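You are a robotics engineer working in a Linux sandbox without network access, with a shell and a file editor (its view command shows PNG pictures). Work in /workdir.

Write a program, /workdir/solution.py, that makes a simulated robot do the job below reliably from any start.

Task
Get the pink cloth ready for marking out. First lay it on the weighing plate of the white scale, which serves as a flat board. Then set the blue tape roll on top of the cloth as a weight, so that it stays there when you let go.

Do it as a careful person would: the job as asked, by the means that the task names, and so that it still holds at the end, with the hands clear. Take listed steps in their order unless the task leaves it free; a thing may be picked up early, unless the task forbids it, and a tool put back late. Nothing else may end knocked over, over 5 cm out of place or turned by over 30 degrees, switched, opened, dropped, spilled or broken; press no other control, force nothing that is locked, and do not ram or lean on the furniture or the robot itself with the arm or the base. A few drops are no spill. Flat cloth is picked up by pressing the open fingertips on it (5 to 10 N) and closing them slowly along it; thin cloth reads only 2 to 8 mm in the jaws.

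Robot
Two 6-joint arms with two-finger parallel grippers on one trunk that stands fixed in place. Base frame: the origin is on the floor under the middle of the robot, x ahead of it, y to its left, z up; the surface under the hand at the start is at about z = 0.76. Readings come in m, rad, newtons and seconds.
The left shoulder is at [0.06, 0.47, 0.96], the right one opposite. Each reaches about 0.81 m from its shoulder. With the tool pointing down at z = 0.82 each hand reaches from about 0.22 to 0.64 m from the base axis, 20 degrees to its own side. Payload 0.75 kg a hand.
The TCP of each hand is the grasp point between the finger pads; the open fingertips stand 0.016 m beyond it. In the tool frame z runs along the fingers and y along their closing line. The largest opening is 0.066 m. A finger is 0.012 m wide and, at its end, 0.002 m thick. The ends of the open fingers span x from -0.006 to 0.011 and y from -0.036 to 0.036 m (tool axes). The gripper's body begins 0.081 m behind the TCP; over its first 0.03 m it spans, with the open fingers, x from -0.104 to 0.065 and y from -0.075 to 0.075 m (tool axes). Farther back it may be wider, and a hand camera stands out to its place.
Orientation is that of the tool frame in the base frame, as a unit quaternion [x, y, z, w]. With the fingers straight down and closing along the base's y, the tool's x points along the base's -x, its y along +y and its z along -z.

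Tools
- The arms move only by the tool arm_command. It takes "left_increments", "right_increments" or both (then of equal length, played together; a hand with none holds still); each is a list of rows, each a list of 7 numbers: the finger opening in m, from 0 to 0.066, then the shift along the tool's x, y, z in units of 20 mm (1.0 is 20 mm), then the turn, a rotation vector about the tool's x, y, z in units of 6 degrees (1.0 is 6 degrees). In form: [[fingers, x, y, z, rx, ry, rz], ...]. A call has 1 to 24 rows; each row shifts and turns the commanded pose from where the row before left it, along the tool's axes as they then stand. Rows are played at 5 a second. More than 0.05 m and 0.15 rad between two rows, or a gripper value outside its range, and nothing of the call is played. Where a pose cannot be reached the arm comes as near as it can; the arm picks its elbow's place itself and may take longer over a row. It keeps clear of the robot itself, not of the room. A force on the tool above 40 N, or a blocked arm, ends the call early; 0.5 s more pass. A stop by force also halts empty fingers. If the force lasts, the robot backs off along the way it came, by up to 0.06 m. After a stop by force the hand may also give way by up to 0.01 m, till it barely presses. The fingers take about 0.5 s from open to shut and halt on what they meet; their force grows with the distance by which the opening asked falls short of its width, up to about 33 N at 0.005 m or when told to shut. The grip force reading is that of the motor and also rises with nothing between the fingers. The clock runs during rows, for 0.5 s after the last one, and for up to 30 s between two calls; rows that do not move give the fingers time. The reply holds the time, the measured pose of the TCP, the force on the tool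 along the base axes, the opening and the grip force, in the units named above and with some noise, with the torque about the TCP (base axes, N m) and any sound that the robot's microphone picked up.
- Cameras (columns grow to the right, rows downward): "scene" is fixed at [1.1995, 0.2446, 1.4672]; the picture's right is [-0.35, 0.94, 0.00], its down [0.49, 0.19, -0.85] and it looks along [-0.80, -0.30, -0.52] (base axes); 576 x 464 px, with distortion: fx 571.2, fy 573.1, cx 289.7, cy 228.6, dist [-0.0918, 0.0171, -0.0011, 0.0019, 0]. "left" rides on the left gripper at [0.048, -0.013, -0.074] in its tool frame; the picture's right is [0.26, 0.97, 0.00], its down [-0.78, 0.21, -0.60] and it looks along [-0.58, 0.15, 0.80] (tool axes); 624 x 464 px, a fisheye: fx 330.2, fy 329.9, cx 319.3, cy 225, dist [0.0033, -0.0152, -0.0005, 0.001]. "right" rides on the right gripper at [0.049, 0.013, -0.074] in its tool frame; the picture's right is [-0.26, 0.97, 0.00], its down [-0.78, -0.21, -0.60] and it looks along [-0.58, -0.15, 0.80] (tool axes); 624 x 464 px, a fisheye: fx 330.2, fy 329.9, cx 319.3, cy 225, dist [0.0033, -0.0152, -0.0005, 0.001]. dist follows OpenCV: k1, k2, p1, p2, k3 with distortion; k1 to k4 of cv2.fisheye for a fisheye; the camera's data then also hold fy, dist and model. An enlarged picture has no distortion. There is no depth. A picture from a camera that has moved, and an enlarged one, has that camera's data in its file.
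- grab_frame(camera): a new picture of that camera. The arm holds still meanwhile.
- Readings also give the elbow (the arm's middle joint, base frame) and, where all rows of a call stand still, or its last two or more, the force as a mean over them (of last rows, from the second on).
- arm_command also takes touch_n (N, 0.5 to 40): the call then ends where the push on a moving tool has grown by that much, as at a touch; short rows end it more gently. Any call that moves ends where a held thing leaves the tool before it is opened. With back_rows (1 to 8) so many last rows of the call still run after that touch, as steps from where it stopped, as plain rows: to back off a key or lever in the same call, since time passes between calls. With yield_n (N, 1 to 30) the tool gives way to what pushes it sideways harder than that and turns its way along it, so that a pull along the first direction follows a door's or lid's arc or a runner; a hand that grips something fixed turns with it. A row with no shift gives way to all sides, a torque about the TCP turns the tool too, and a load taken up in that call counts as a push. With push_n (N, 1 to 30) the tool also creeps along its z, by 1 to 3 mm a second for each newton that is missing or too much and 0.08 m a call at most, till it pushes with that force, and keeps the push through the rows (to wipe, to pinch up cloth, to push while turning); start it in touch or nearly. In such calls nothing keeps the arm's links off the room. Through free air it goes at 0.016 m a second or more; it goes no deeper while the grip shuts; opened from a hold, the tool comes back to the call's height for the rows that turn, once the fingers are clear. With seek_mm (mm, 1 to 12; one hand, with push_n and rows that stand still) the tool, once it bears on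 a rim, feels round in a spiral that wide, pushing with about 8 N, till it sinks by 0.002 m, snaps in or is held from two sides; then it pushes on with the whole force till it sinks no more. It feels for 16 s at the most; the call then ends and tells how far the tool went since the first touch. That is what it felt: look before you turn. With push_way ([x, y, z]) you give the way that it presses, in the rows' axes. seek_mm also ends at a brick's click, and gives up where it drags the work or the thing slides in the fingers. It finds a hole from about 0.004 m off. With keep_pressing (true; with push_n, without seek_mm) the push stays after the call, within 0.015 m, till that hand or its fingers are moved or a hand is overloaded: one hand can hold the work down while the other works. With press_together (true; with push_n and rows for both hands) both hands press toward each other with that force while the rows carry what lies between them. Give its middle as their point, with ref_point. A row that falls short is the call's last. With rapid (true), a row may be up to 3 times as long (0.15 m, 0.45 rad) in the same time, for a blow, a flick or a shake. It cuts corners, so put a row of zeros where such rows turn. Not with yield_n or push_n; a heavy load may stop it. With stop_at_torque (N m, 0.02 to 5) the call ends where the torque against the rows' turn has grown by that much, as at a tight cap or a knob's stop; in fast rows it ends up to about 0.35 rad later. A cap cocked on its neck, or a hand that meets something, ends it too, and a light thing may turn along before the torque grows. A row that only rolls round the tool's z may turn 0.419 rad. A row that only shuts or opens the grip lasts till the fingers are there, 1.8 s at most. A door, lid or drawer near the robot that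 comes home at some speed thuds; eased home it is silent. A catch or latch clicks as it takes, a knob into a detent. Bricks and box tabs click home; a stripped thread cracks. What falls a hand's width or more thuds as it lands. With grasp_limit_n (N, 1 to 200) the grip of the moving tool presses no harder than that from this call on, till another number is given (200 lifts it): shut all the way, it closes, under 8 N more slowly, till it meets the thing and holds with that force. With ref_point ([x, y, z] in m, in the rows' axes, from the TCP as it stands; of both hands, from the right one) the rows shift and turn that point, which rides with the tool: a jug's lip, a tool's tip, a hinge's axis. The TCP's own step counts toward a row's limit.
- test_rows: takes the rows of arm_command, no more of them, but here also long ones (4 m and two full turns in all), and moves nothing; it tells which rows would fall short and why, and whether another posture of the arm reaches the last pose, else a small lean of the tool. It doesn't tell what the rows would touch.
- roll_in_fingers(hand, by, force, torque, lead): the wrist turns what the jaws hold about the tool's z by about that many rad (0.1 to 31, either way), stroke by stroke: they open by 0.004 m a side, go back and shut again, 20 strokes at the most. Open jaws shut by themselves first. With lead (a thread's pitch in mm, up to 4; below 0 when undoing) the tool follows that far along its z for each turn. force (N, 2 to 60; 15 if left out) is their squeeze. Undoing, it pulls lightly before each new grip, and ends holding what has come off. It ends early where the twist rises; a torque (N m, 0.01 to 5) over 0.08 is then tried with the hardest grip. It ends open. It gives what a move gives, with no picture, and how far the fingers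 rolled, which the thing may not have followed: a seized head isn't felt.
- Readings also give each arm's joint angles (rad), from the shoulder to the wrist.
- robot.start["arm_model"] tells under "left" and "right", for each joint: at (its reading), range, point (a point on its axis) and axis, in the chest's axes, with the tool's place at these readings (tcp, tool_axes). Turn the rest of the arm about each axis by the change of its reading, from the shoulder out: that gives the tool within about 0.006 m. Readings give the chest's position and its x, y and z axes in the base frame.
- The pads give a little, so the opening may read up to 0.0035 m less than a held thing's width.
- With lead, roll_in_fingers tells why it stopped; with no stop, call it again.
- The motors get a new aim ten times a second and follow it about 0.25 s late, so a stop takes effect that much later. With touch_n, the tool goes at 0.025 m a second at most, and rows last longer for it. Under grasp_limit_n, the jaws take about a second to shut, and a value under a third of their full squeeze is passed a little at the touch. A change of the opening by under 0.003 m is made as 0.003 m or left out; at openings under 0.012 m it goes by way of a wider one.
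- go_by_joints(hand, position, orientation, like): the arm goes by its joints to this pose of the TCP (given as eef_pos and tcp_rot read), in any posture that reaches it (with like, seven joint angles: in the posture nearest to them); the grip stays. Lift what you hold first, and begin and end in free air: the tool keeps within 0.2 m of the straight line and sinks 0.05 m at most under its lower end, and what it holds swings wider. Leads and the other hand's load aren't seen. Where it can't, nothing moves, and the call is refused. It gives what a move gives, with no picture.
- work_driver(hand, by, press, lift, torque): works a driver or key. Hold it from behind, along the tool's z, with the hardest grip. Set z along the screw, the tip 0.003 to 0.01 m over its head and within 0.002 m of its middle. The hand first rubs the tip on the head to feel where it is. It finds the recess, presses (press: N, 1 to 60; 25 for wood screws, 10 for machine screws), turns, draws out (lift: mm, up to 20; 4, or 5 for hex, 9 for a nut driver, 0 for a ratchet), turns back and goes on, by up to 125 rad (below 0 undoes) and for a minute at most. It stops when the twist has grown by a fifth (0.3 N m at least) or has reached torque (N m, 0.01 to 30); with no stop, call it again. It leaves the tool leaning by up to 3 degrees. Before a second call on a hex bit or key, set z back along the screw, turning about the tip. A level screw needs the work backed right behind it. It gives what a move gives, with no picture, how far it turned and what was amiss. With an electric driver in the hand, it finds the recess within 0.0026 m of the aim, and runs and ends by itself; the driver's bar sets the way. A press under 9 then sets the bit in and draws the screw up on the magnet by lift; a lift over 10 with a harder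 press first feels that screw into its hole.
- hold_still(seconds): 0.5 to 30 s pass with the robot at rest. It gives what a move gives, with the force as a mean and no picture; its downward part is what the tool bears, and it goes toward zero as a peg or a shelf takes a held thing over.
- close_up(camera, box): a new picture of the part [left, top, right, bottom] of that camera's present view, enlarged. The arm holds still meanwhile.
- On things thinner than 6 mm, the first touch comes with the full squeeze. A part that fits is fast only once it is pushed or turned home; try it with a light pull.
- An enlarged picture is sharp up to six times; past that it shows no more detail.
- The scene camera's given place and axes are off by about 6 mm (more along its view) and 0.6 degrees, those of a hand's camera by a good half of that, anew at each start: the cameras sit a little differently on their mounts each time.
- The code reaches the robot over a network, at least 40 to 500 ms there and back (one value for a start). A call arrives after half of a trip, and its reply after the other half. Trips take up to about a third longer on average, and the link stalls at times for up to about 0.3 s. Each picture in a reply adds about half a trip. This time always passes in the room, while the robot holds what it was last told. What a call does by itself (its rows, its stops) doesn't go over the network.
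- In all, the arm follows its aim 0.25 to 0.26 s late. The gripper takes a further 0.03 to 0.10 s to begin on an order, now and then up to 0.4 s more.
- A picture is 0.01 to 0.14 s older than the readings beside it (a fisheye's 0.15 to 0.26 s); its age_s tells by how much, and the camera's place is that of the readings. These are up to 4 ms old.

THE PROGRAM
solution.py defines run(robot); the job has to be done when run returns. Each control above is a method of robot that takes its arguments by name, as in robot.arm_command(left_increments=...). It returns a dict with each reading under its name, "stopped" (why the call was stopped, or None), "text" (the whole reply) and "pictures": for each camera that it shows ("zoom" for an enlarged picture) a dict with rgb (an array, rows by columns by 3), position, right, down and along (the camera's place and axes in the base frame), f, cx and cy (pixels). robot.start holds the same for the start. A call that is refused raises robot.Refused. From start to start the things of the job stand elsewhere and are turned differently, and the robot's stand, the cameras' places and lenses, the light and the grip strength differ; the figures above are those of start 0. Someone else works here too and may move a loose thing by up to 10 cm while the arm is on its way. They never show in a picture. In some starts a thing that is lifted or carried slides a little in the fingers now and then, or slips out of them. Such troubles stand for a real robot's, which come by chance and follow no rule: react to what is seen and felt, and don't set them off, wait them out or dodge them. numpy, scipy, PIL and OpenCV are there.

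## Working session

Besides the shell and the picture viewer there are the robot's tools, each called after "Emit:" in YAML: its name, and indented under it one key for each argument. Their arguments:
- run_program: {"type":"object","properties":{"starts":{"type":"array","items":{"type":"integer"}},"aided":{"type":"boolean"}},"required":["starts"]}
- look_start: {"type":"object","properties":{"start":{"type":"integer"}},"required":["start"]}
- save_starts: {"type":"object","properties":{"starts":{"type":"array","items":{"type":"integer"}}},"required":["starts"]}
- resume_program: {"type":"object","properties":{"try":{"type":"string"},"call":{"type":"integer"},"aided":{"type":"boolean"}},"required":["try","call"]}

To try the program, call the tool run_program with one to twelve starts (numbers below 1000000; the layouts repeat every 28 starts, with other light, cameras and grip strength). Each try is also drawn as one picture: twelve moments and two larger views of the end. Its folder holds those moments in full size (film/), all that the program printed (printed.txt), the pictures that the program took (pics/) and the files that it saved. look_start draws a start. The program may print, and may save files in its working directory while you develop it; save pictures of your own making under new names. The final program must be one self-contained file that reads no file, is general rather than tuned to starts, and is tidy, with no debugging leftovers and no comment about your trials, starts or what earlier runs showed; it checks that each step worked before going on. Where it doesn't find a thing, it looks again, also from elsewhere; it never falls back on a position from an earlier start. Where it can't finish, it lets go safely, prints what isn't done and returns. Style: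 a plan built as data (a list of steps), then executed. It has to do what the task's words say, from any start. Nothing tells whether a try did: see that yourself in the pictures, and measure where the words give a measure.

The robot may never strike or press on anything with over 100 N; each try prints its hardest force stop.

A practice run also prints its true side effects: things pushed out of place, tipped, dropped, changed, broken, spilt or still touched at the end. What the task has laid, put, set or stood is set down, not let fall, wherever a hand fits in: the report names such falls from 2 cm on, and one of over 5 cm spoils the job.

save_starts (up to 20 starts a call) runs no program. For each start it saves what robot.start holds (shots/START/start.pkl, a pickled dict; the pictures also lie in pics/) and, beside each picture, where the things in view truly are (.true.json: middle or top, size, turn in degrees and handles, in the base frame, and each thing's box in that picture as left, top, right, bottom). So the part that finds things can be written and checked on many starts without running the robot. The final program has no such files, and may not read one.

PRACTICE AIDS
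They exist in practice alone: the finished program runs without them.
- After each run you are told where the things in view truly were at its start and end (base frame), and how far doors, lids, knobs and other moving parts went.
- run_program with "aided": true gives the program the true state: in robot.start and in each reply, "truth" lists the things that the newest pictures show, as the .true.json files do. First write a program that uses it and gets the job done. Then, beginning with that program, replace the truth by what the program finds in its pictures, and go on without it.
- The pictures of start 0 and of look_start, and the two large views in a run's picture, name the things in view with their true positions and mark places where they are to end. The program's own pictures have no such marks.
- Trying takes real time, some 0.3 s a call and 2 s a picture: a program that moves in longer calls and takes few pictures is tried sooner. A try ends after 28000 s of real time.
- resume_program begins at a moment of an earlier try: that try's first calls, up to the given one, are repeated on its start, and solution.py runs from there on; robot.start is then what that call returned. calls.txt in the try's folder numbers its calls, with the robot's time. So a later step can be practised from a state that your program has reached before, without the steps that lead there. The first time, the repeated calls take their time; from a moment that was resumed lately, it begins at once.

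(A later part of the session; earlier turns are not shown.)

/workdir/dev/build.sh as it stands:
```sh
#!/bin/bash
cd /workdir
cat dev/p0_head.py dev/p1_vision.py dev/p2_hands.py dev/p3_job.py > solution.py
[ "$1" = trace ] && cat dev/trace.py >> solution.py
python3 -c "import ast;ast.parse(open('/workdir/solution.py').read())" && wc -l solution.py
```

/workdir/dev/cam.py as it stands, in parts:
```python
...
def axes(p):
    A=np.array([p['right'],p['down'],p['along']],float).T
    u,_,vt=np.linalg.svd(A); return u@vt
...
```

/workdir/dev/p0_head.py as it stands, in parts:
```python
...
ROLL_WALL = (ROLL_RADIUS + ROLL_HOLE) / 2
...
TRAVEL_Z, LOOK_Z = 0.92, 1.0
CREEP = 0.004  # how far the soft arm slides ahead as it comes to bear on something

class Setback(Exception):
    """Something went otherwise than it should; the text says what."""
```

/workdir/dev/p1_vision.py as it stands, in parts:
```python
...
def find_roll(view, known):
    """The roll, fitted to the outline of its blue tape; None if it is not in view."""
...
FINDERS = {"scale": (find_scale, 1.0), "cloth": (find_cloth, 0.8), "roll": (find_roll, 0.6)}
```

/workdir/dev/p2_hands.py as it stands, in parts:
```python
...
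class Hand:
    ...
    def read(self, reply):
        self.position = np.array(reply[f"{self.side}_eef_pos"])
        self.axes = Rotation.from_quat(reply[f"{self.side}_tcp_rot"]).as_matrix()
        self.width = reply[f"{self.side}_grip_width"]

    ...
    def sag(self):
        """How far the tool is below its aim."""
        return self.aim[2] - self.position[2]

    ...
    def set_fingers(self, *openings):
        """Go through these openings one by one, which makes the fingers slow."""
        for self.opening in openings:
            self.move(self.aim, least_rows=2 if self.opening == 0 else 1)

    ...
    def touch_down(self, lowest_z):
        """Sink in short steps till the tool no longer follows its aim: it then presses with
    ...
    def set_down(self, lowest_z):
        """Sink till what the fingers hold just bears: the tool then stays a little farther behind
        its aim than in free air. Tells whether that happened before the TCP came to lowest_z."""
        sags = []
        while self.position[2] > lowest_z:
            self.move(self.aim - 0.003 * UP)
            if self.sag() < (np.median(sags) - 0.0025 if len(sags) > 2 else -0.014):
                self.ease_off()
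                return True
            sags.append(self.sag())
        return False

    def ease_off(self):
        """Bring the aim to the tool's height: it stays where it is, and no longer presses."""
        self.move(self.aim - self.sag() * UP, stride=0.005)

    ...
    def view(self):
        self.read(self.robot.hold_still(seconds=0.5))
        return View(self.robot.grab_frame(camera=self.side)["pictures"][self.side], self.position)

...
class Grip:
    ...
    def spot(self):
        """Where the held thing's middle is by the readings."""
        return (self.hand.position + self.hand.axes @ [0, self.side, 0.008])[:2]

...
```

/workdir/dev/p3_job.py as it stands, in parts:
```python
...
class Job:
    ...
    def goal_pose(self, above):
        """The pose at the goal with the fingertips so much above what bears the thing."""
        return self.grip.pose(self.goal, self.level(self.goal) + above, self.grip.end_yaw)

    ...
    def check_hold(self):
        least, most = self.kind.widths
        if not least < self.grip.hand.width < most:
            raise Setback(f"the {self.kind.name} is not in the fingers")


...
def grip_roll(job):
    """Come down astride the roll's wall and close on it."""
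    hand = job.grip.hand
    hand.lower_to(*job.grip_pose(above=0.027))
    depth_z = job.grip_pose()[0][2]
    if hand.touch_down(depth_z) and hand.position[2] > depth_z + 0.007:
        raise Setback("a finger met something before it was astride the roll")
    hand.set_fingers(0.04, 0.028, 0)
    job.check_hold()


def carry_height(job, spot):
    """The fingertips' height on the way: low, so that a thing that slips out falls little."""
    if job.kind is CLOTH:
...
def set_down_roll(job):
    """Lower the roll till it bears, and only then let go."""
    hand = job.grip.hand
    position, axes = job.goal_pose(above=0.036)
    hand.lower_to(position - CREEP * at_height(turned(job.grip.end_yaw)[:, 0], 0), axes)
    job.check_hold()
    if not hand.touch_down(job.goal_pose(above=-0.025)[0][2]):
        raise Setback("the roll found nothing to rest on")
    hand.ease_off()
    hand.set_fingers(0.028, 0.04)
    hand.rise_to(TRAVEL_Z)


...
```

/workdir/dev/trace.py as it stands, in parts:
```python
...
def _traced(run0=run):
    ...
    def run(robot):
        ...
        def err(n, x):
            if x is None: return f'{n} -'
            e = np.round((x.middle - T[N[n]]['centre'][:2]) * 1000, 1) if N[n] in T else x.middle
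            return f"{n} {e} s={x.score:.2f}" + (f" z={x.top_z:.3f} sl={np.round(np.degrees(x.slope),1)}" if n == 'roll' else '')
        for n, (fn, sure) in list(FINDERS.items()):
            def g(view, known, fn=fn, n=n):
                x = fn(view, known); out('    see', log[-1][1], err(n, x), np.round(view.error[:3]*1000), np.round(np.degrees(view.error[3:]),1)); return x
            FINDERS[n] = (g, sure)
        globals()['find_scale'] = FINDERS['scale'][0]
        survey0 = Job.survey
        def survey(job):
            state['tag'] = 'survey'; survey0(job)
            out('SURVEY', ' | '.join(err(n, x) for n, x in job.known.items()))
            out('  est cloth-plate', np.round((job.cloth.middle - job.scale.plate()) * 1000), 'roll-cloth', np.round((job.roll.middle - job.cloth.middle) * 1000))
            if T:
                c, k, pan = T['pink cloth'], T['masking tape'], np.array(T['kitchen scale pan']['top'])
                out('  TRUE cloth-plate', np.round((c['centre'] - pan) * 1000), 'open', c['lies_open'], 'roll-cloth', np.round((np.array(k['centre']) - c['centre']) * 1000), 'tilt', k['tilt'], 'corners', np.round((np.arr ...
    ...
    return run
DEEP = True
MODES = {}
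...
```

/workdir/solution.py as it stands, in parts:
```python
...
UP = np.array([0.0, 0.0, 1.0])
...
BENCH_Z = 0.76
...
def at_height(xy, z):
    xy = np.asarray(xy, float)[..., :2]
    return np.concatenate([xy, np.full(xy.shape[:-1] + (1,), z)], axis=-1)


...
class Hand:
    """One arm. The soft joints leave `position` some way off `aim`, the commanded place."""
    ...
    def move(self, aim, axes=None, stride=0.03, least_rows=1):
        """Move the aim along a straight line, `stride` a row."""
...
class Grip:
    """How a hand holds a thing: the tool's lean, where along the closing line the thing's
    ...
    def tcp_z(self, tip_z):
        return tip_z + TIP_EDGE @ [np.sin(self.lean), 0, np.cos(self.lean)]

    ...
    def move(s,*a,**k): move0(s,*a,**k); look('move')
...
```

View /workdir/viz/a.png

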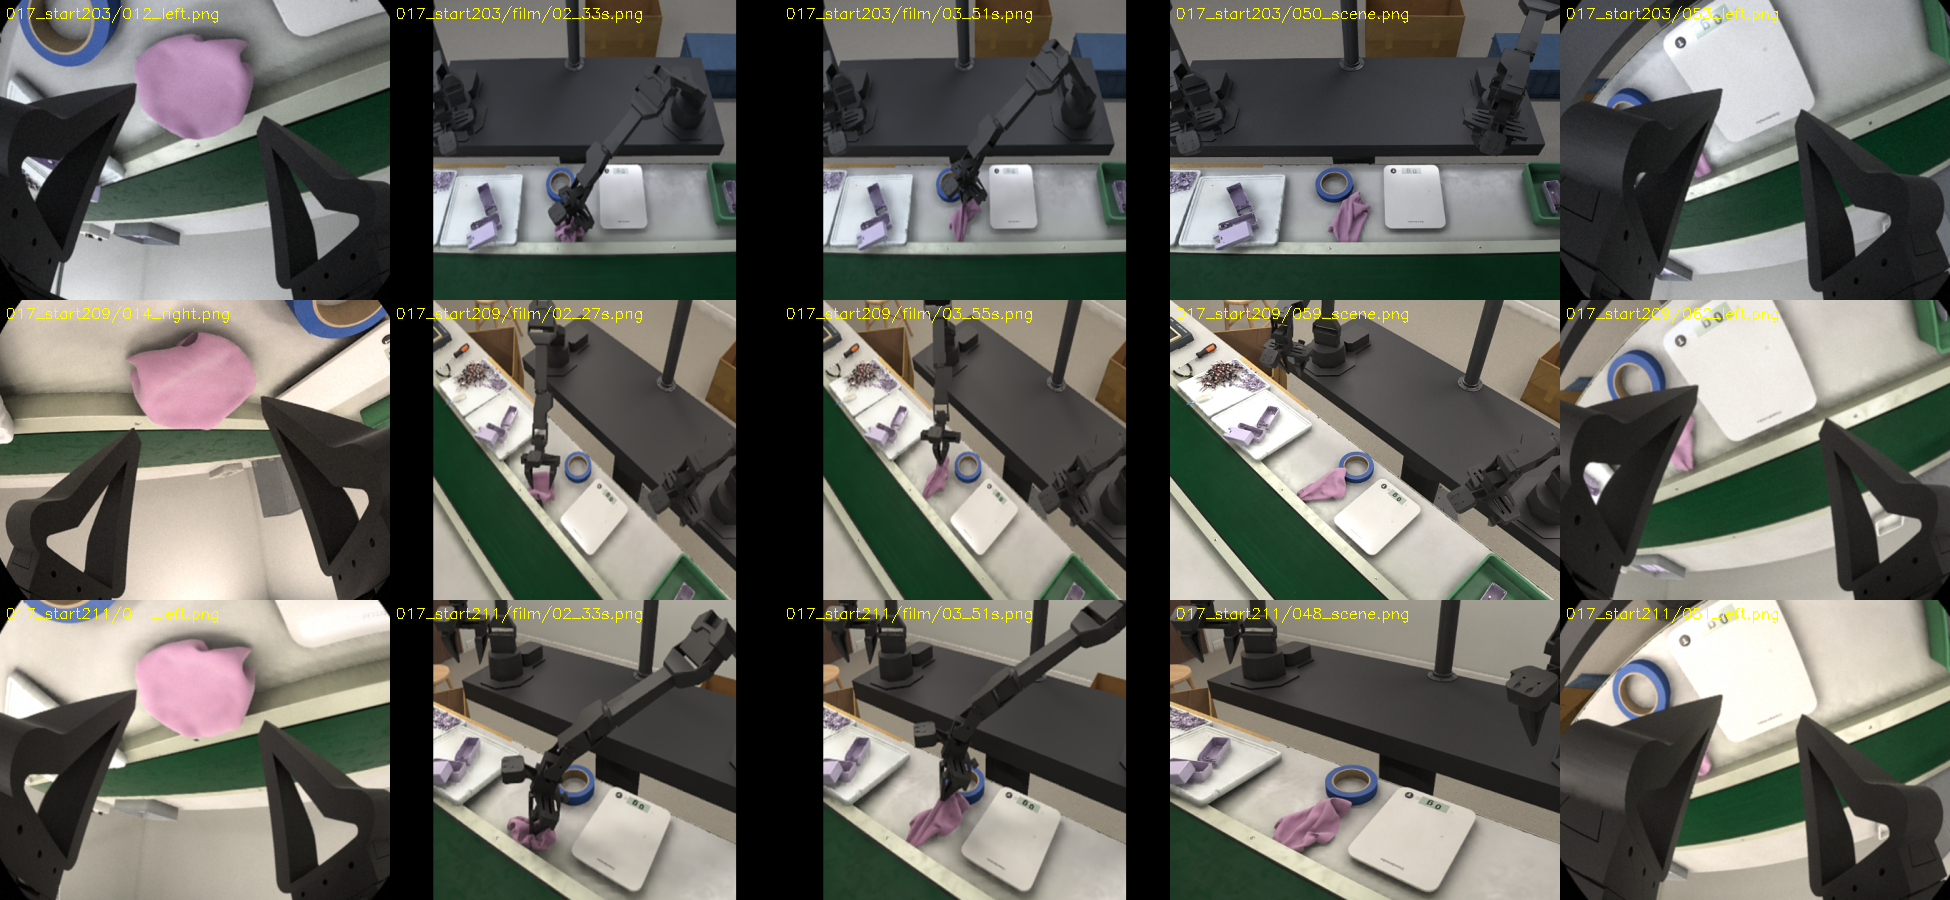

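```bash
cd /workdir && cat > dev/ev17.py <<'E'
import re,glob,sys,numpy as np
num=lambda s:np.array([float(x) for x in s.replace(',',' ').split()])
for d in sorted(sum([glob.glob(a) for a in sys.argv[1:]],[])):
    try: L=open(d+'/trace.txt').read().split('\n')
    except FileNotFoundError: continue
    seqs=[];cur=None
    for l in L:
        if l.startswith('GRIP'): g=num(re.search(r'\[(.*?)\]',l).group(1)); h=l.split()[1][0]; e=re.search(r'(?:cloth|roll) \[(.*?)\]',l).group(1)
        m=re.match(r'\s+(\w+)\s+t=\S+ (\w) p=\[(.*?)\] lag=\[(.*?)\] F=\[(.*?)\] w=(\S+) ?(.*)',l)
        if m and m.group(1)=='pinch_cloth': p0=num(m.group(3)); w0=float(m.group(6))
        if m and m.group(1)=='draw_cloth_free':
            if cur is None: cur=[]; seqs.append((h,g,e,p0,w0,cur))
            cur.append((num(m.group(3)),num(m.group(4)),num(m.group(5)),float(m.group(6)),m.group(7)))
        elif l.startswith('>>> Set') and cur is not None: cur.append(None); cur=None
        elif m: cur=None
    for h,g,e,p0,w0,s in seqs:
        print(d[5:].replace('start',''),h,int(g[0]),int(g[1]),num(e).round().astype(int),'w%.0f |'%(w0*1000),' '.join('LOST' if x is None else '%.0f/%.0f:%.0f:w%.0f%s'%((p0[0]-x[0][0])*1000,(x[0][2]-p0[2])*1000,x[1][0],x[3]*1000,'!' if x[4].strip() else '') for x in s[0::2]+([s[-1]] if len(s)%2==0 else [])))
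E
python3 dev/ev17.py 'runs/01[34568]_*'
```

```text
014_19 l 30 -55 [ 2 -6] w4 | 3/25:-3:w4 25/27:15:w4 26/26:34:w3! 80/31:-10:w3
014_20 l 30 -55 [-3  0] w4 | 4/29:-4:w4 29/31:11:w4 42/32:18:w4 68/36:12:w3 87/38:13:w2 95/37:25:w2 96/37:24:w2 LOST
014_20 l 30 -55 [-3  0] w4 | 95/37:25:w2 95/37:25:w2 81/35:39:w26 123/111:-3:w40 123/140:-3:w40
014_20 l 22 -58 [-11  -2] w3 | 5/35:-4:w3 23/37:17:w3 61/41:-1:w3 71/41:-1:w3
014_21 l 28 -48 [ 1 -1] w3 | 5/32:-5:w3 29/34:11:w3 61/40:-1:w3 71/40:-1:w3
014_22 l 28 -54 [0 4] w4 | 3/23:-3:w4 28/24:12:w4 42/26:18:w4 59/27:21:w4 98/31:2:w3
014_24 r 16 41 [-2  3] w4 | 3/36:-3:w4 26/37:14:w4 58/43:2:w4 69/45:1:w4
014_25 r 22 36 [ 4 -3] w5 | 6/29:-6:w4 33/33:7:w4 61/37:-1:w4 71/37:-1:w4
014_26 l 26 -48 [3 5] w4 | 5/27:-5:w4 29/29:11:w4 60/37:0:w4 70/37:0:w4
014_31 l 20 -52 [1 0] w4 | 4/32:-4:w4 31/33:10:w4 42/33:18:w4 68/39:2:w4
014_34 l 26 -54 [-4 13] w4 | 4/27:-4:w4 34/35:6:w4 45/34:15:w4 67/36:13:w4 99/39:0:w0! LOST
014_34 l 26 -54 [-4 13] w4 | 99/39:0:w25 100/123:-1:w40 100/140:-1:w40
014_34 l 22 -55 [ 2 15] w2 | 3/33:-3:w2 23/36:17:w2 59/42:1:w2 69/40:1:w2
014_42 r 22 46 [-3  4] w4 | 5/36:-5:w4 28/37:12:w4 59/43:1:w4 69/44:1:w4
014_45 r 32 46 [-4 -2] w4 | 3/42:-3:w4 27/42:13:w4 59/50:1:w4 69/51:1:w4
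014_55 r 28 41 [  2 -10] w4 | 5/37:-5:w4 30/38:10:w4 58/45:2:w3 68/45:2:w3
015_101 r 32 45 [-3 -7] w4 | 4/40:-4:w4 27/41:13:w4 59/50:1:w4 68/51:2:w4
015_105 l 22 -49 [-13  11] w4 | 5/31:-5:w4 35/36:5:w4 48/37:12:w4 59/38:21:w4 88/40:2:w4
015_109 r 22 37 [0 2] w5 | 6/29:-6:w5 31/32:9:w5 61/36:-1:w4 72/36:-2:w4
015_110 l 22 -48 [-4 13] w4 | 4/28:-4:w4 32/33:8:w4 52/34:8:w4 70/37:-0:w4
015_111 r 30 41 [-2 -8] w4 | 5/37:-5:w4 33/41:6:w4 45/41:15:w4 68/46:2:w4
015_114 l 34 -51 [3 6] w4 | 5/29:-5:w4 34/31:6:w4 45/31:15:w5 62/33:18:w4 90/35:10:w2 120/37:0:w0! LOST
015_114 l 34 -51 [3 6] w4 | 120/37:0:w25 121/121:-1:w40 121/139:-1:w40
015_114 l 30 -52 [ 3 13] w4 | 4/33:-4:w4 24/36:16:w4 59/41:1:w4 69/40:1:w4
015_115 l 20 -52 [0 1] w3 | 3/31:-3:w3 28/33:12:w3 58/40:2:w3 69/38:1:w3
015_117 l 18 -51 [5 9] w5 | 3/32:-3:w5 34/36:6:w5 56/38:4:w2 66/38:14:w2 77/38:23:w2 110/42:-0:w2
015_118 l 28 -55 [-2  9] w4 | 3/30:-3:w4 33/33:7:w4 43/32:17:w4 80/37:-0:w3
015_119 l 16 -52 [-6  9] w4 | 4/32:-4:w4 36/37:4:w4 49/37:11:w4 61/37:19:w4 88/41:2:w3
016_117 l 18 -51 [4 6] w4 | 4/33:-4:w3 36/36:4:w4 49/36:11:w4 58/35:22:w4 89/39:1:w3
016_48 r 10 48 [4 3] w4 | 4/30:-4:w4 25/30:15:w4 58/37:2:w4 68/36:2:w4
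016_48 l 16 -63 [ 1 -4] w5 | 4/30:-4:w5 42/35:-2:w5 42/36:-2:w5 42/36:-2:w5
016_49 l 26 -47 [ 8 10] w4 | 5/29:-5:w4 32/33:8:w4 45/33:15:w4 69/39:1:w4
016_52 r 16 42 [-5  4] w4 | 3/37:-3:w4 34/41:6:w4 49/42:11:w4 64/43:16:w4 96/46:4:w4
016_53 r 20 37 [5 1] w5 | 6/30:-6:w5 31/31:9:w5 61/36:-1:w5 70/38:-0:w5
016_54 l 28 -48 [ 8 -2] w4 | 6/28:-6:w4 29/30:12:w4 61/37:-1:w4 70/38:-0:w4
016_59 l 18 -53 [-5 -3] w4 | 3/31:-3:w4 29/33:11:w4 58/38:2:w4 70/37:0:w4
016_59 l 0 -56 [  2 -10] w4 | 3/37:-3:w4 38/42:2:w4 59/42:1:w4 69/43:1:w4
016_83 r 6 40 [ -3 -11] w4 | 5/30:-5:w4 34/35:6:w4 45/36:15:w4 68/39:2:w4
016_83 r 28 47 [  6 -22] w4 | 4/41:-4:w4 38/47:2:w4 58/48:2:w4 68/48:2:w4
018_201 l 18 -52 [2 2] w3 | 4/31:-4:w3 33/36:7:w3 43/35:17:w3 78/39:2:w3
018_202 l 26 -55 [-2  9] w4 | 4/30:-4:w3 27/32:13:w3 60/37:0:w3 69/37:1:w3
018_204 r 22 41 [5 5] w4 | 5/33:-5:w4 30/36:10:w4 60/41:-0:w4 69/42:1:w4
018_206 l 28 -55 [-3 -4] w3 | 3/26:-3:w3 27/26:13:w3 39/28:21:w3 69/32:1:w3
```

```bash
cd /workdir && cat > dev/mkexp2.py <<'E'
import sys
src=''.join(open(f'dev/{p}.py').read() for p in ('p0_head','p1_vision','p2_hands'))
src+=f'\nH,WIG,DY={sys.argv[1]},{sys.argv[2]},{sys.argv[3]}\n'+'''
def run(robot):
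    side=min(('left','right'),key=lambda s:robot.start[s+'_grip_width'])
    hand=Hand(robot,side); hand.aim=hand.position-0.016*UP; hand.opening=0
    lean=np.arccos(-hand.axes[2,2]); p0=hand.position
    start=at_height(hand.position,Grip(hand,lean,0).tcp_z(BENCH_Z+H))
    hand.move(start,stride=0.01); out=[]
    for i,length in enumerate(np.linspace(0.03,0.14,12)):
        aim=start-[length,-DY*length-WIG*(-1)**i,0]; st=''
        try: hand.move(aim,stride=0.004,least_rows=3)
        except Setback: st='!'
        out.append('%.0f/%.0f:%.0f:w%.1f%s'%((p0[0]-hand.position[0])*1000,(hand.position[2]-p0[2])*1000,(hand.position[0]-aim[0])*1000,hand.width*1000,st))
        if hand.width<0.0012: out.append('LOST'); break
        if length>0.065 and hand.position[0]-aim[0]<0.006: out.append('FREE'); break
    print(side,int(np.degrees(lean)),H,WIG,DY,' '.join(out))
'''
open('solution.py','w').write(src)
E
python3 dev/mkexp2.py 0.085 0 0
```

```text
(no output)
```

Emit:
resume_program:
  try: "017_start203"
  call: 23

```text
start 203: the program ran to its end; ended at 54 s after 8 calls; force stops 0; side effects: none; picture: runs/025_start203/film.png
truly, at the start (base frame, m): pink cloth middle [0.431, -0.001, 0.778], its own corners [[0.426, 0.005, 0.761], [0.451, -0.019, 0.761], [0.444, 0.005, 0.761], [0.415, 0.012, 0.761]], 31% lying open; kitchen scale pan top [0.342, 0.19, 0.778], turned -90.0 degrees; masking tape middle [0.285, -0.044, 0.772], turned 174.0 degrees; kitchen scale middle [0.324, 0.19, 0.769], turned -90.0 degrees; fan shell middle [0.35, -0.314, 0.797], turned 31.0 degrees; fan shell middle [0.442, -0.298, 0.809], turned -67.0 degrees; fan shell middle [0.479, -0.303, 0.824], turned -71.0 degrees; kitchen scale tare button middle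 [0.238, 0.135, 0.779], slid to -0.0 (shut 0.0, open 0.002); foam tray middle [0.375, -0.325, 0.785], turned -88.0 degrees; small button middle [0.295, -0.483, 0.782], turned 15.0 degrees; small button middle [0.275, -0.484, 0.787], turned 100.0 degrees; small button middle [0.253, -0.478, 0.785], turned -121.0 degrees; small button middle [0.277, -0.482, 0.783], turned 53.0 degrees; small button middle [0.262, -0.482, 0.784], turned -106.0 degrees; small button middle [0.285, -0.485, 0.781], turned -62.0 degrees; small button middle [0.303, -0.488, 0.782], turned 32.0 degrees
truly, at the end (base frame, m): pink cloth middle [0.396, 0.003, 0.775], its own corners [[0.356, 0.023, 0.761], [0.417, -0.007, 0.762], [0.438, -0.011, 0.762], [0.344, 0.039, 0.769]], 30% lying open; kitchen scale pan top [0.342, 0.19, 0.778], turned -90.0 degrees; masking tape middle [0.285, -0.044, 0.772], turned 174.0 degrees; kitchen scale tare button middle [0.238, 0.135, 0.779], slid to -0.0 (shut 0.0, open 0.002); kitchen scale middle [0.324, 0.19, 0.769], turned -90.0 degrees; fan shell middle [0.35, -0.314, 0.797], turned 31.0 degrees; foam tray middle [0.375, -0.325, 0.785], turned -88.0 degrees; small button middle [0.275, -0.484, 0.787], turned 100.0 degrees; fan shell middle [0.442, -0.298, 0.809], turned -67.0 degrees; small button middle [0.295, -0.483, 0.782], turned 15.0 degrees; small button middle [0.292, -0.493, 0.789], turned -38.0 degrees; small button middle [0.277, -0.482, 0.783], turned 53.0 degrees; small button middle [0.253, -0.478, 0.785], turned -121.0 degrees; small button middle [0.262, -0.482, 0.784], turned -106.0 degrees; small button middle [0.285, -0.485, 0.781], turned -62.0 degrees; small button middle [0.267, -0.483, 0.782], turned 1.0 degrees
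truly, parts that move: kitchen scale tare button slides from 0 (shut) to 2 (open) mm: -0 at the start, -0 to -0 on the way, -0 at the end; socket lead turns from 0 (shut) to 105 (open) degrees: -80 at the start, -80 to -80 on the way, -80 at the end; socket lead turns from 0 (shut) to 105 (open) degrees: -80 at the start, -80 to -80 on the way, -80 at the end
left 19 0.085 0 0 21/57:9:w4.6 31/59:9:w3.8 39/60:11:w4.0 45/60:15:w3.8 63/68:7:w2.6 73/69:7:w2.6 90/74:0:w0.0! LOST
```

Emit:
resume_program:
  try: "017_start211"
  call: 22

```text
start 211: the program ran to its end; ended at 51 s after 8 calls; force stops 0; side effects: none; picture: runs/026_start211/film.png
truly, at the start (base frame, m): pink cloth middle [0.481, -0.001, 0.778], its own corners [[0.476, 0.005, 0.761], [0.501, -0.019, 0.761], [0.494, 0.005, 0.761], [0.465, 0.012, 0.761]], 31% lying open; kitchen scale pan top [0.39, 0.19, 0.778], turned -90.0 degrees; masking tape middle [0.311, 0.01, 0.772], turned -16.0 degrees; kitchen scale tare button middle [0.286, 0.135, 0.779], slid to -0.0 (shut 0.0, open 0.002); kitchen scale middle [0.372, 0.19, 0.769], turned -90.0 degrees; fan shell middle [0.401, -0.314, 0.797], turned 31.0 degrees; fan shell middle [0.492, -0.298, 0.809], turned -67.0 degrees; fan shell middle [0.529, -0.303, 0.824], turned -71.0 degrees; foam tray middle [0.425, -0.325, 0.785], turned -88.0 degrees
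truly, at the end (base frame, m): pink cloth middle [0.451, 0.004, 0.778], its own corners [[0.432, 0.015, 0.771], [0.494, -0.005, 0.761], [0.489, 0.018, 0.761], [0.398, 0.009, 0.761]], 39% lying open; kitchen scale pan top [0.39, 0.19, 0.778], turned -90.0 degrees; masking tape middle [0.311, 0.01, 0.772], turned -16.0 degrees; kitchen scale tare button middle [0.286, 0.135, 0.779], slid to -0.0 (shut 0.0, open 0.002); kitchen scale middle [0.372, 0.19, 0.769], turned -90.0 degrees; fan shell middle [0.401, -0.314, 0.797], turned 31.0 degrees; small button middle [0.304, -0.478, 0.785], turned -121.0 degrees; small button middle [0.325, -0.484, 0.787], turned 100.0 degrees; small button middle [0.312, -0.482, 0.784], turned -106.0 degrees; small button middle [0.327, -0.482, 0.783], turned 53.0 degrees; small button middle [0.317, -0.483, 0.782], turned 1.0 degrees; small button middle [0.342, -0.493, 0.789], turned -38.0 degrees; small button middle [0.345, -0.482, 0.782], turned 15.0 degrees; foam tray middle [0.425, -0.325, 0.785], turned -88.0 degrees; small button middle [0.298, -0.49, 0.784], turned -44.0 degrees; small button middle [0.302, -0.486, 0.78], turned -13.0 degrees
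truly, parts that move: kitchen scale tare button slides from 0 (shut) to 2 (open) mm: -0 at the start, -0 to -0 on the way, -0 at the end; socket lead turns from 0 (shut) to 105 (open) degrees: -80 at the start, -80 to -80 on the way, -80 at the end; socket lead turns from 0 (shut) to 105 (open) degrees: -80 at the start, -80 to -80 on the way, -80 at the end
left 27 0.085 0 0 22/56:8:w3.8 31/57:9:w3.8 40/59:10:w3.8 47/57:13:w3.8 63/64:7:w2.6 72/65:8:w2.6 86/70:4:w1.0 LOST
```

```bash
cd /workdir && python3 dev/mkexp2.py 0.03 0 0
```

```text
(no output)
```

Emit:
resume_program:
  try: "017_start203"
  call: 23

```text
start 203: the program ran to its end; ended at 49 s after 6 calls; force stops 0; side effects: pink cloth is still touched; picture: runs/027_start203/film.png
truly, at the start (base frame, m): pink cloth middle [0.431, -0.001, 0.778], its own corners [[0.426, 0.005, 0.761], [0.451, -0.019, 0.761], [0.444, 0.005, 0.761], [0.415, 0.012, 0.761]], 31% lying open; kitchen scale pan top [0.342, 0.19, 0.778], turned -90.0 degrees; masking tape middle [0.285, -0.044, 0.772], turned 174.0 degrees; kitchen scale middle [0.324, 0.19, 0.769], turned -90.0 degrees; fan shell middle [0.35, -0.314, 0.797], turned 31.0 degrees; fan shell middle [0.442, -0.298, 0.809], turned -67.0 degrees; fan shell middle [0.479, -0.303, 0.824], turned -71.0 degrees; kitchen scale tare button middle [0.238, 0.135, 0.779], slid to -0.0 (shut 0.0, open 0.002); foam tray middle [0.375, -0.325, 0.785], turned -88.0 degrees; small button middle [0.295, -0.483, 0.782], turned 15.0 degrees; small button middle [0.275, -0.484, 0.787], turned 100.0 degrees; small button middle [0.253, -0.478, 0.785], turned -121.0 degrees; small button middle [0.277, -0.482, 0.783], turned 53.0 degrees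; small button middle [0.262, -0.482, 0.784], turned -106.0 degrees; small button middle [0.285, -0.485, 0.781], turned -62.0 degrees; small button middle [0.303, -0.488, 0.782], turned 32.0 degrees
truly, at the end (base frame, m): pink cloth middle [0.367, 0.008, 0.779], its own corners [[0.358, 0.003, 0.777], [0.436, -0.019, 0.763], [0.363, -0.002, 0.781], [0.346, 0.041, 0.766]], 25% lying open; kitchen scale pan top [0.342, 0.19, 0.778], turned -90.0 degrees; masking tape middle [0.285, -0.044, 0.772], turned 174.0 degrees; kitchen scale tare button middle [0.238, 0.135, 0.779], slid to -0.0 (shut 0.0, open 0.002); kitchen scale middle [0.324, 0.19, 0.769], turned -90.0 degrees; fan shell middle [0.35, -0.314, 0.797], turned 31.0 degrees; foam tray middle [0.375, -0.325, 0.785], turned -88.0 degrees; small button middle [0.275, -0.484, 0.787], turned 100.0 degrees; fan shell middle [0.442, -0.298, 0.809], turned -67.0 degrees; small button middle [0.295, -0.483, 0.782], turned 15.0 degrees; small button middle [0.292, -0.493, 0.789], turned -38.0 degrees; small button middle [0.277, -0.482, 0.783], turned 53.0 degrees; small button middle [0.253, -0.478, 0.785], turned -121.0 degrees; small button middle [0.262, -0.482, 0.784], turned -106.0 degrees; small button middle [0.285, -0.485, 0.781], turned -62.0 degrees; small button middle [0.267, -0.483, 0.782], turned 1.0 degrees
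truly, parts that move: kitchen scale tare button slides from 0 (shut) to 2 (open) mm: -0 at the start, -0 to -0 on the way, -0 at the end
left 19 0.03 0 0 28/15:2:w4.5 33/15:7:w4.6 38/17:12:w3.8 43/17:17:w3.8 72/17:-2:w3.7 FREE
```

Emit:
resume_program:
  try: "017_start211"
  call: 22

```text
start 211: the program ran to its end; ended at 56 s after 12 calls; force stops 0; side effects: tape roll is still touched; picture: runs/028_start211/film.png
truly, at the start (base frame, m): pink cloth middle [0.481, -0.001, 0.778], its own corners [[0.476, 0.005, 0.761], [0.501, -0.019, 0.761], [0.494, 0.005, 0.761], [0.465, 0.012, 0.761]], 31% lying open; kitchen scale pan top [0.39, 0.19, 0.778], turned -90.0 degrees; masking tape middle [0.311, 0.01, 0.772], turned -16.0 degrees; kitchen scale tare button middle [0.286, 0.135, 0.779], slid to -0.0 (shut 0.0, open 0.002); kitchen scale middle [0.372, 0.19, 0.769], turned -90.0 degrees; fan shell middle [0.401, -0.314, 0.797], turned 31.0 degrees; fan shell middle [0.492, -0.298, 0.809], turned -67.0 degrees; fan shell middle [0.529, -0.303, 0.824], turned -71.0 degrees; foam tray middle [0.425, -0.325, 0.785], turned -88.0 degrees
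truly, at the end (base frame, m): pink cloth middle [0.451, 0.005, 0.769], its own corners [[0.44, 0.023, 0.761], [0.509, -0.01, 0.761], [0.47, -0.003, 0.761], [0.408, 0.019, 0.761]], 41% lying open; kitchen scale pan top [0.39, 0.19, 0.778], turned -90.0 degrees; masking tape middle [0.291, 0.009, 0.772], turned -19.0 degrees; kitchen scale tare button middle [0.286, 0.135, 0.779], slid to -0.0 (shut 0.0, open 0.002); kitchen scale middle [0.372, 0.19, 0.769], turned -90.0 degrees; fan shell middle [0.401, -0.314, 0.797], turned 31.0 degrees; small button middle [0.304, -0.478, 0.785], turned -121.0 degrees; small button middle [0.325, -0.484, 0.787], turned 100.0 degrees; small button middle [0.312, -0.482, 0.784], turned -106.0 degrees; small button middle [0.327, -0.482, 0.783], turned 53.0 degrees; small button middle [0.317, -0.483, 0.782], turned 1.0 degrees; small button middle [0.342, -0.493, 0.789], turned -38.0 degrees; small button middle [0.345, -0.482, 0.782], turned 15.0 degrees; foam tray middle [0.425, -0.325, 0.785], turned -88.0 degrees; small button middle [0.298, -0.49, 0.784], turned -44.0 degrees; small button middle [0.302, -0.486, 0.78], turned -13.0 degrees
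truly, parts that move: kitchen scale tare button slides from 0 (shut) to 2 (open) mm: -0 at the start, -0 to -0 on the way, -0 at the end
left 27 0.03 0 0 28/13:2:w4.2 34/14:6:w4.2 40/16:10:w4.2 50/16:10:w3.8 58/17:12:w3.8 63/18:17:w3.8 71/19:19:w3.8 92/19:8:w2.6 98/19:12:w2.9 111/21:9:w2.9 129/20:1:w0.0! LOST
```

```bash
cd /workdir && python3 dev/mkexp2.py 0.05 0.025 0
```

```text
(no output)
```

Emit:
resume_program:
  try: "017_start211"
  call: 22

```text
start 211: the program ran to its end; ended at 63 s after 8 calls; force stops 0; side effects: pink cloth is still touched; picture: runs/029_start211/film.png
truly, at the start (base frame, m): pink cloth middle [0.481, -0.001, 0.778], its own corners [[0.476, 0.005, 0.761], [0.501, -0.019, 0.761], [0.494, 0.005, 0.761], [0.465, 0.012, 0.761]], 31% lying open; kitchen scale pan top [0.39, 0.19, 0.778], turned -90.0 degrees; masking tape middle [0.311, 0.01, 0.772], turned -16.0 degrees; kitchen scale tare button middle [0.286, 0.135, 0.779], slid to -0.0 (shut 0.0, open 0.002); kitchen scale middle [0.372, 0.19, 0.769], turned -90.0 degrees; fan shell middle [0.401, -0.314, 0.797], turned 31.0 degrees; fan shell middle [0.492, -0.298, 0.809], turned -67.0 degrees; fan shell middle [0.529, -0.303, 0.824], turned -71.0 degrees; foam tray middle [0.425, -0.325, 0.785], turned -88.0 degrees
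truly, at the end (base frame, m): pink cloth middle [0.435, 0.021, 0.777], its own corners [[0.432, 0.022, 0.785], [0.506, 0.0, 0.761], [0.473, -0.003, 0.761], [0.394, 0.051, 0.764]], 30% lying open; kitchen scale pan top [0.39, 0.19, 0.778], turned -90.0 degrees; masking tape middle [0.311, 0.01, 0.772], turned -16.0 degrees; kitchen scale tare button middle [0.286, 0.135, 0.779], slid to -0.0 (shut 0.0, open 0.002); kitchen scale middle [0.372, 0.19, 0.769], turned -90.0 degrees; fan shell middle [0.401, -0.314, 0.797], turned 31.0 degrees; small button middle [0.304, -0.478, 0.785], turned -121.0 degrees; small button middle [0.325, -0.484, 0.787], turned 100.0 degrees; small button middle [0.312, -0.482, 0.784], turned -106.0 degrees; small button middle [0.327, -0.482, 0.783], turned 53.0 degrees; small button middle [0.317, -0.483, 0.782], turned 1.0 degrees; small button middle [0.342, -0.493, 0.789], turned -38.0 degrees; small button middle [0.345, -0.482, 0.782], turned 15.0 degrees; foam tray middle [0.425, -0.325, 0.785], turned -88.0 degrees; small button middle [0.298, -0.49, 0.784], turned -44.0 degrees; small button middle [0.302, -0.486, 0.78], turned -13.0 degrees
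truly, parts that move: kitchen scale tare button slides from 0 (shut) to 2 (open) mm: -0 at the start, -0 to -0 on the way, -0 at the end
left 27 0.05 0.025 0 29/34:2:w3.8 26/49:14:w4.2 45/35:5:w3.8 44/51:16:w3.8 61/38:9:w3.8 65/54:15:w3.8 85/40:5:w2.9 FREE
```

Emit:
resume_program:
  try: "017_start209"
  call: 25

```text
start 209: the program ran to its end; ended at 65 s after 7 calls; force stops 0; side effects: pink cloth is still touched; picture: runs/030_start209/film.png
truly, at the start (base frame, m): pink cloth middle [0.481, -0.101, 0.778], its own corners [[0.476, -0.095, 0.761], [0.501, -0.119, 0.761], [0.494, -0.095, 0.761], [0.465, -0.088, 0.761]], 31% lying open; kitchen scale pan top [0.418, 0.118, 0.778], turned -90.0 degrees; masking tape middle [0.32, -0.054, 0.772], turned 95.0 degrees; kitchen scale tare button middle [0.314, 0.063, 0.779], slid to -0.0 (shut 0.0, open 0.002); kitchen scale middle [0.4, 0.118, 0.769], turned -90.0 degrees; fan shell middle [0.401, -0.414, 0.797], turned 31.0 degrees
truly, at the end (base frame, m): pink cloth middle [0.435, -0.12, 0.785], its own corners [[0.406, -0.122, 0.807], [0.475, -0.102, 0.761], [0.489, -0.094, 0.764], [0.409, -0.13, 0.781]], 32% lying open; kitchen scale pan top [0.418, 0.118, 0.778], turned -90.0 degrees; masking tape middle [0.32, -0.054, 0.772], turned 95.0 degrees; kitchen scale tare button middle [0.314, 0.063, 0.779], slid to -0.0 (shut 0.0, open 0.002); kitchen scale middle [0.4, 0.118, 0.769], turned -90.0 degrees; socket lead middle [0.388, 0.506, 0.783], turned to -80.0 degrees (shut 0.0, open 105.0); wired fan shell middle [0.39, 0.51, 0.777], turned 4.0 degrees; fan shell middle [0.492, -0.398, 0.809], turned -67.0 degrees; fan shell middle [0.401, -0.414, 0.797], turned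 31.0 degrees; passed tote middle [0.385, 0.54, 0.79], turned -92.0 degrees; foam tray middle [0.425, -0.425, 0.785], turned -88.0 degrees; fan shell middle [0.529, -0.403, 0.824], turned -71.0 degrees; socket lead middle [0.388, 0.584, 0.783], turned to -80.0 degrees (shut 0.0, open 105.0); wired fan shell middle [0.39, 0.585, 0.777], turned -2.0 degrees
truly, parts that move: kitchen scale tare button slides from 0 (shut) to 2 (open) mm: -0 at the start, -0 to -0 on the way, -0 at the end; socket lead turns from 0 (shut) to 105 (open) degrees: -80 at the start, -80 to -80 on the way, -80 at the end; socket lead turns from 0 (shut) to 105 (open) degrees: -80 at the start, -80 to -80 on the way, -80 at the end; socket lead turns from 0 (shut) to 105 (open) degrees: -0 at the start, -0 to -0 on the way, -0 at the end
right 37 0.05 0.025 0 23/37:7:w4.6 42/44:-2:w3.1 47/56:3:w2.9 61/45:-1:w2.6 63/57:7:w3.3 77/48:3:w3.3 FREE
```

```bash
cd /workdir && python3 - <<'E'
p='dev/p2_hands.py'; s=open(p).read()
s=s.replace('''            if self.sag() < (np.median(sags) - 0.0025 if len(sags) > 2 else -0.014):
                self.ease_off()
                return True
''','''            if self.sag() < (np.median(sags) - 0.0025 if len(sags) > 2 else -0.014):
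                return True
''')
open(p,'w').write(s)
p='dev/p3_job.py'; s=open(p).read()
s=s.replace('''    """Come down astride the roll's wall and close on it."""''','''    """Come down astride the roll's wall, close on it, and look that it is held as intended."""''')
s=s.replace('''    hand.set_fingers(0.04, 0.028, 0)
    job.check_hold()
''','''    hand.set_fingers(0.04, 0.028, 0)
    job.check_hold()
    seen = find_roll(hand.view(), job.known)
    if seen and norm(seen.middle - job.grip.spot()) > ROLL_WALL:
        raise Setback("the fingers have the roll by the wrong side")
''')
s=s.replace('''    """Lower the roll till it bears, and only then let go."""''','''    """Lower the roll till it bears, and only then let go. Pressed harder, it would squeeze the
    cloth out from under it."""''')
s=s.replace('''    if not hand.touch_down(job.goal_pose(above=-0.025)[0][2]):
        raise Setback("the roll found nothing to rest on")
    hand.ease_off()
''','''    if not hand.set_down(job.goal_pose(above=-0.025)[0][2]):
        raise Setback("the roll found nothing to rest on")
''')
open(p,'w').write(s)
p='dev/p0_head.py'; s=open(p).read()
s=s.replace("CREEP = 0.004 ","CREEP = 0.003 ")
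open(p,'w').write(s)
p='dev/trace.py'; s=open(p).read()
s=s.replace("globals()['find_scale'] = FINDERS['scale'][0]","globals()['find_scale'] = FINDERS['scale'][0]; globals()['find_roll'] = FINDERS['roll'][0]").replace("DEEP = True","DEEP = False")
open(p,'w').write(s)
E
dev/build.sh trace
```

```text
1110 solution.py
```

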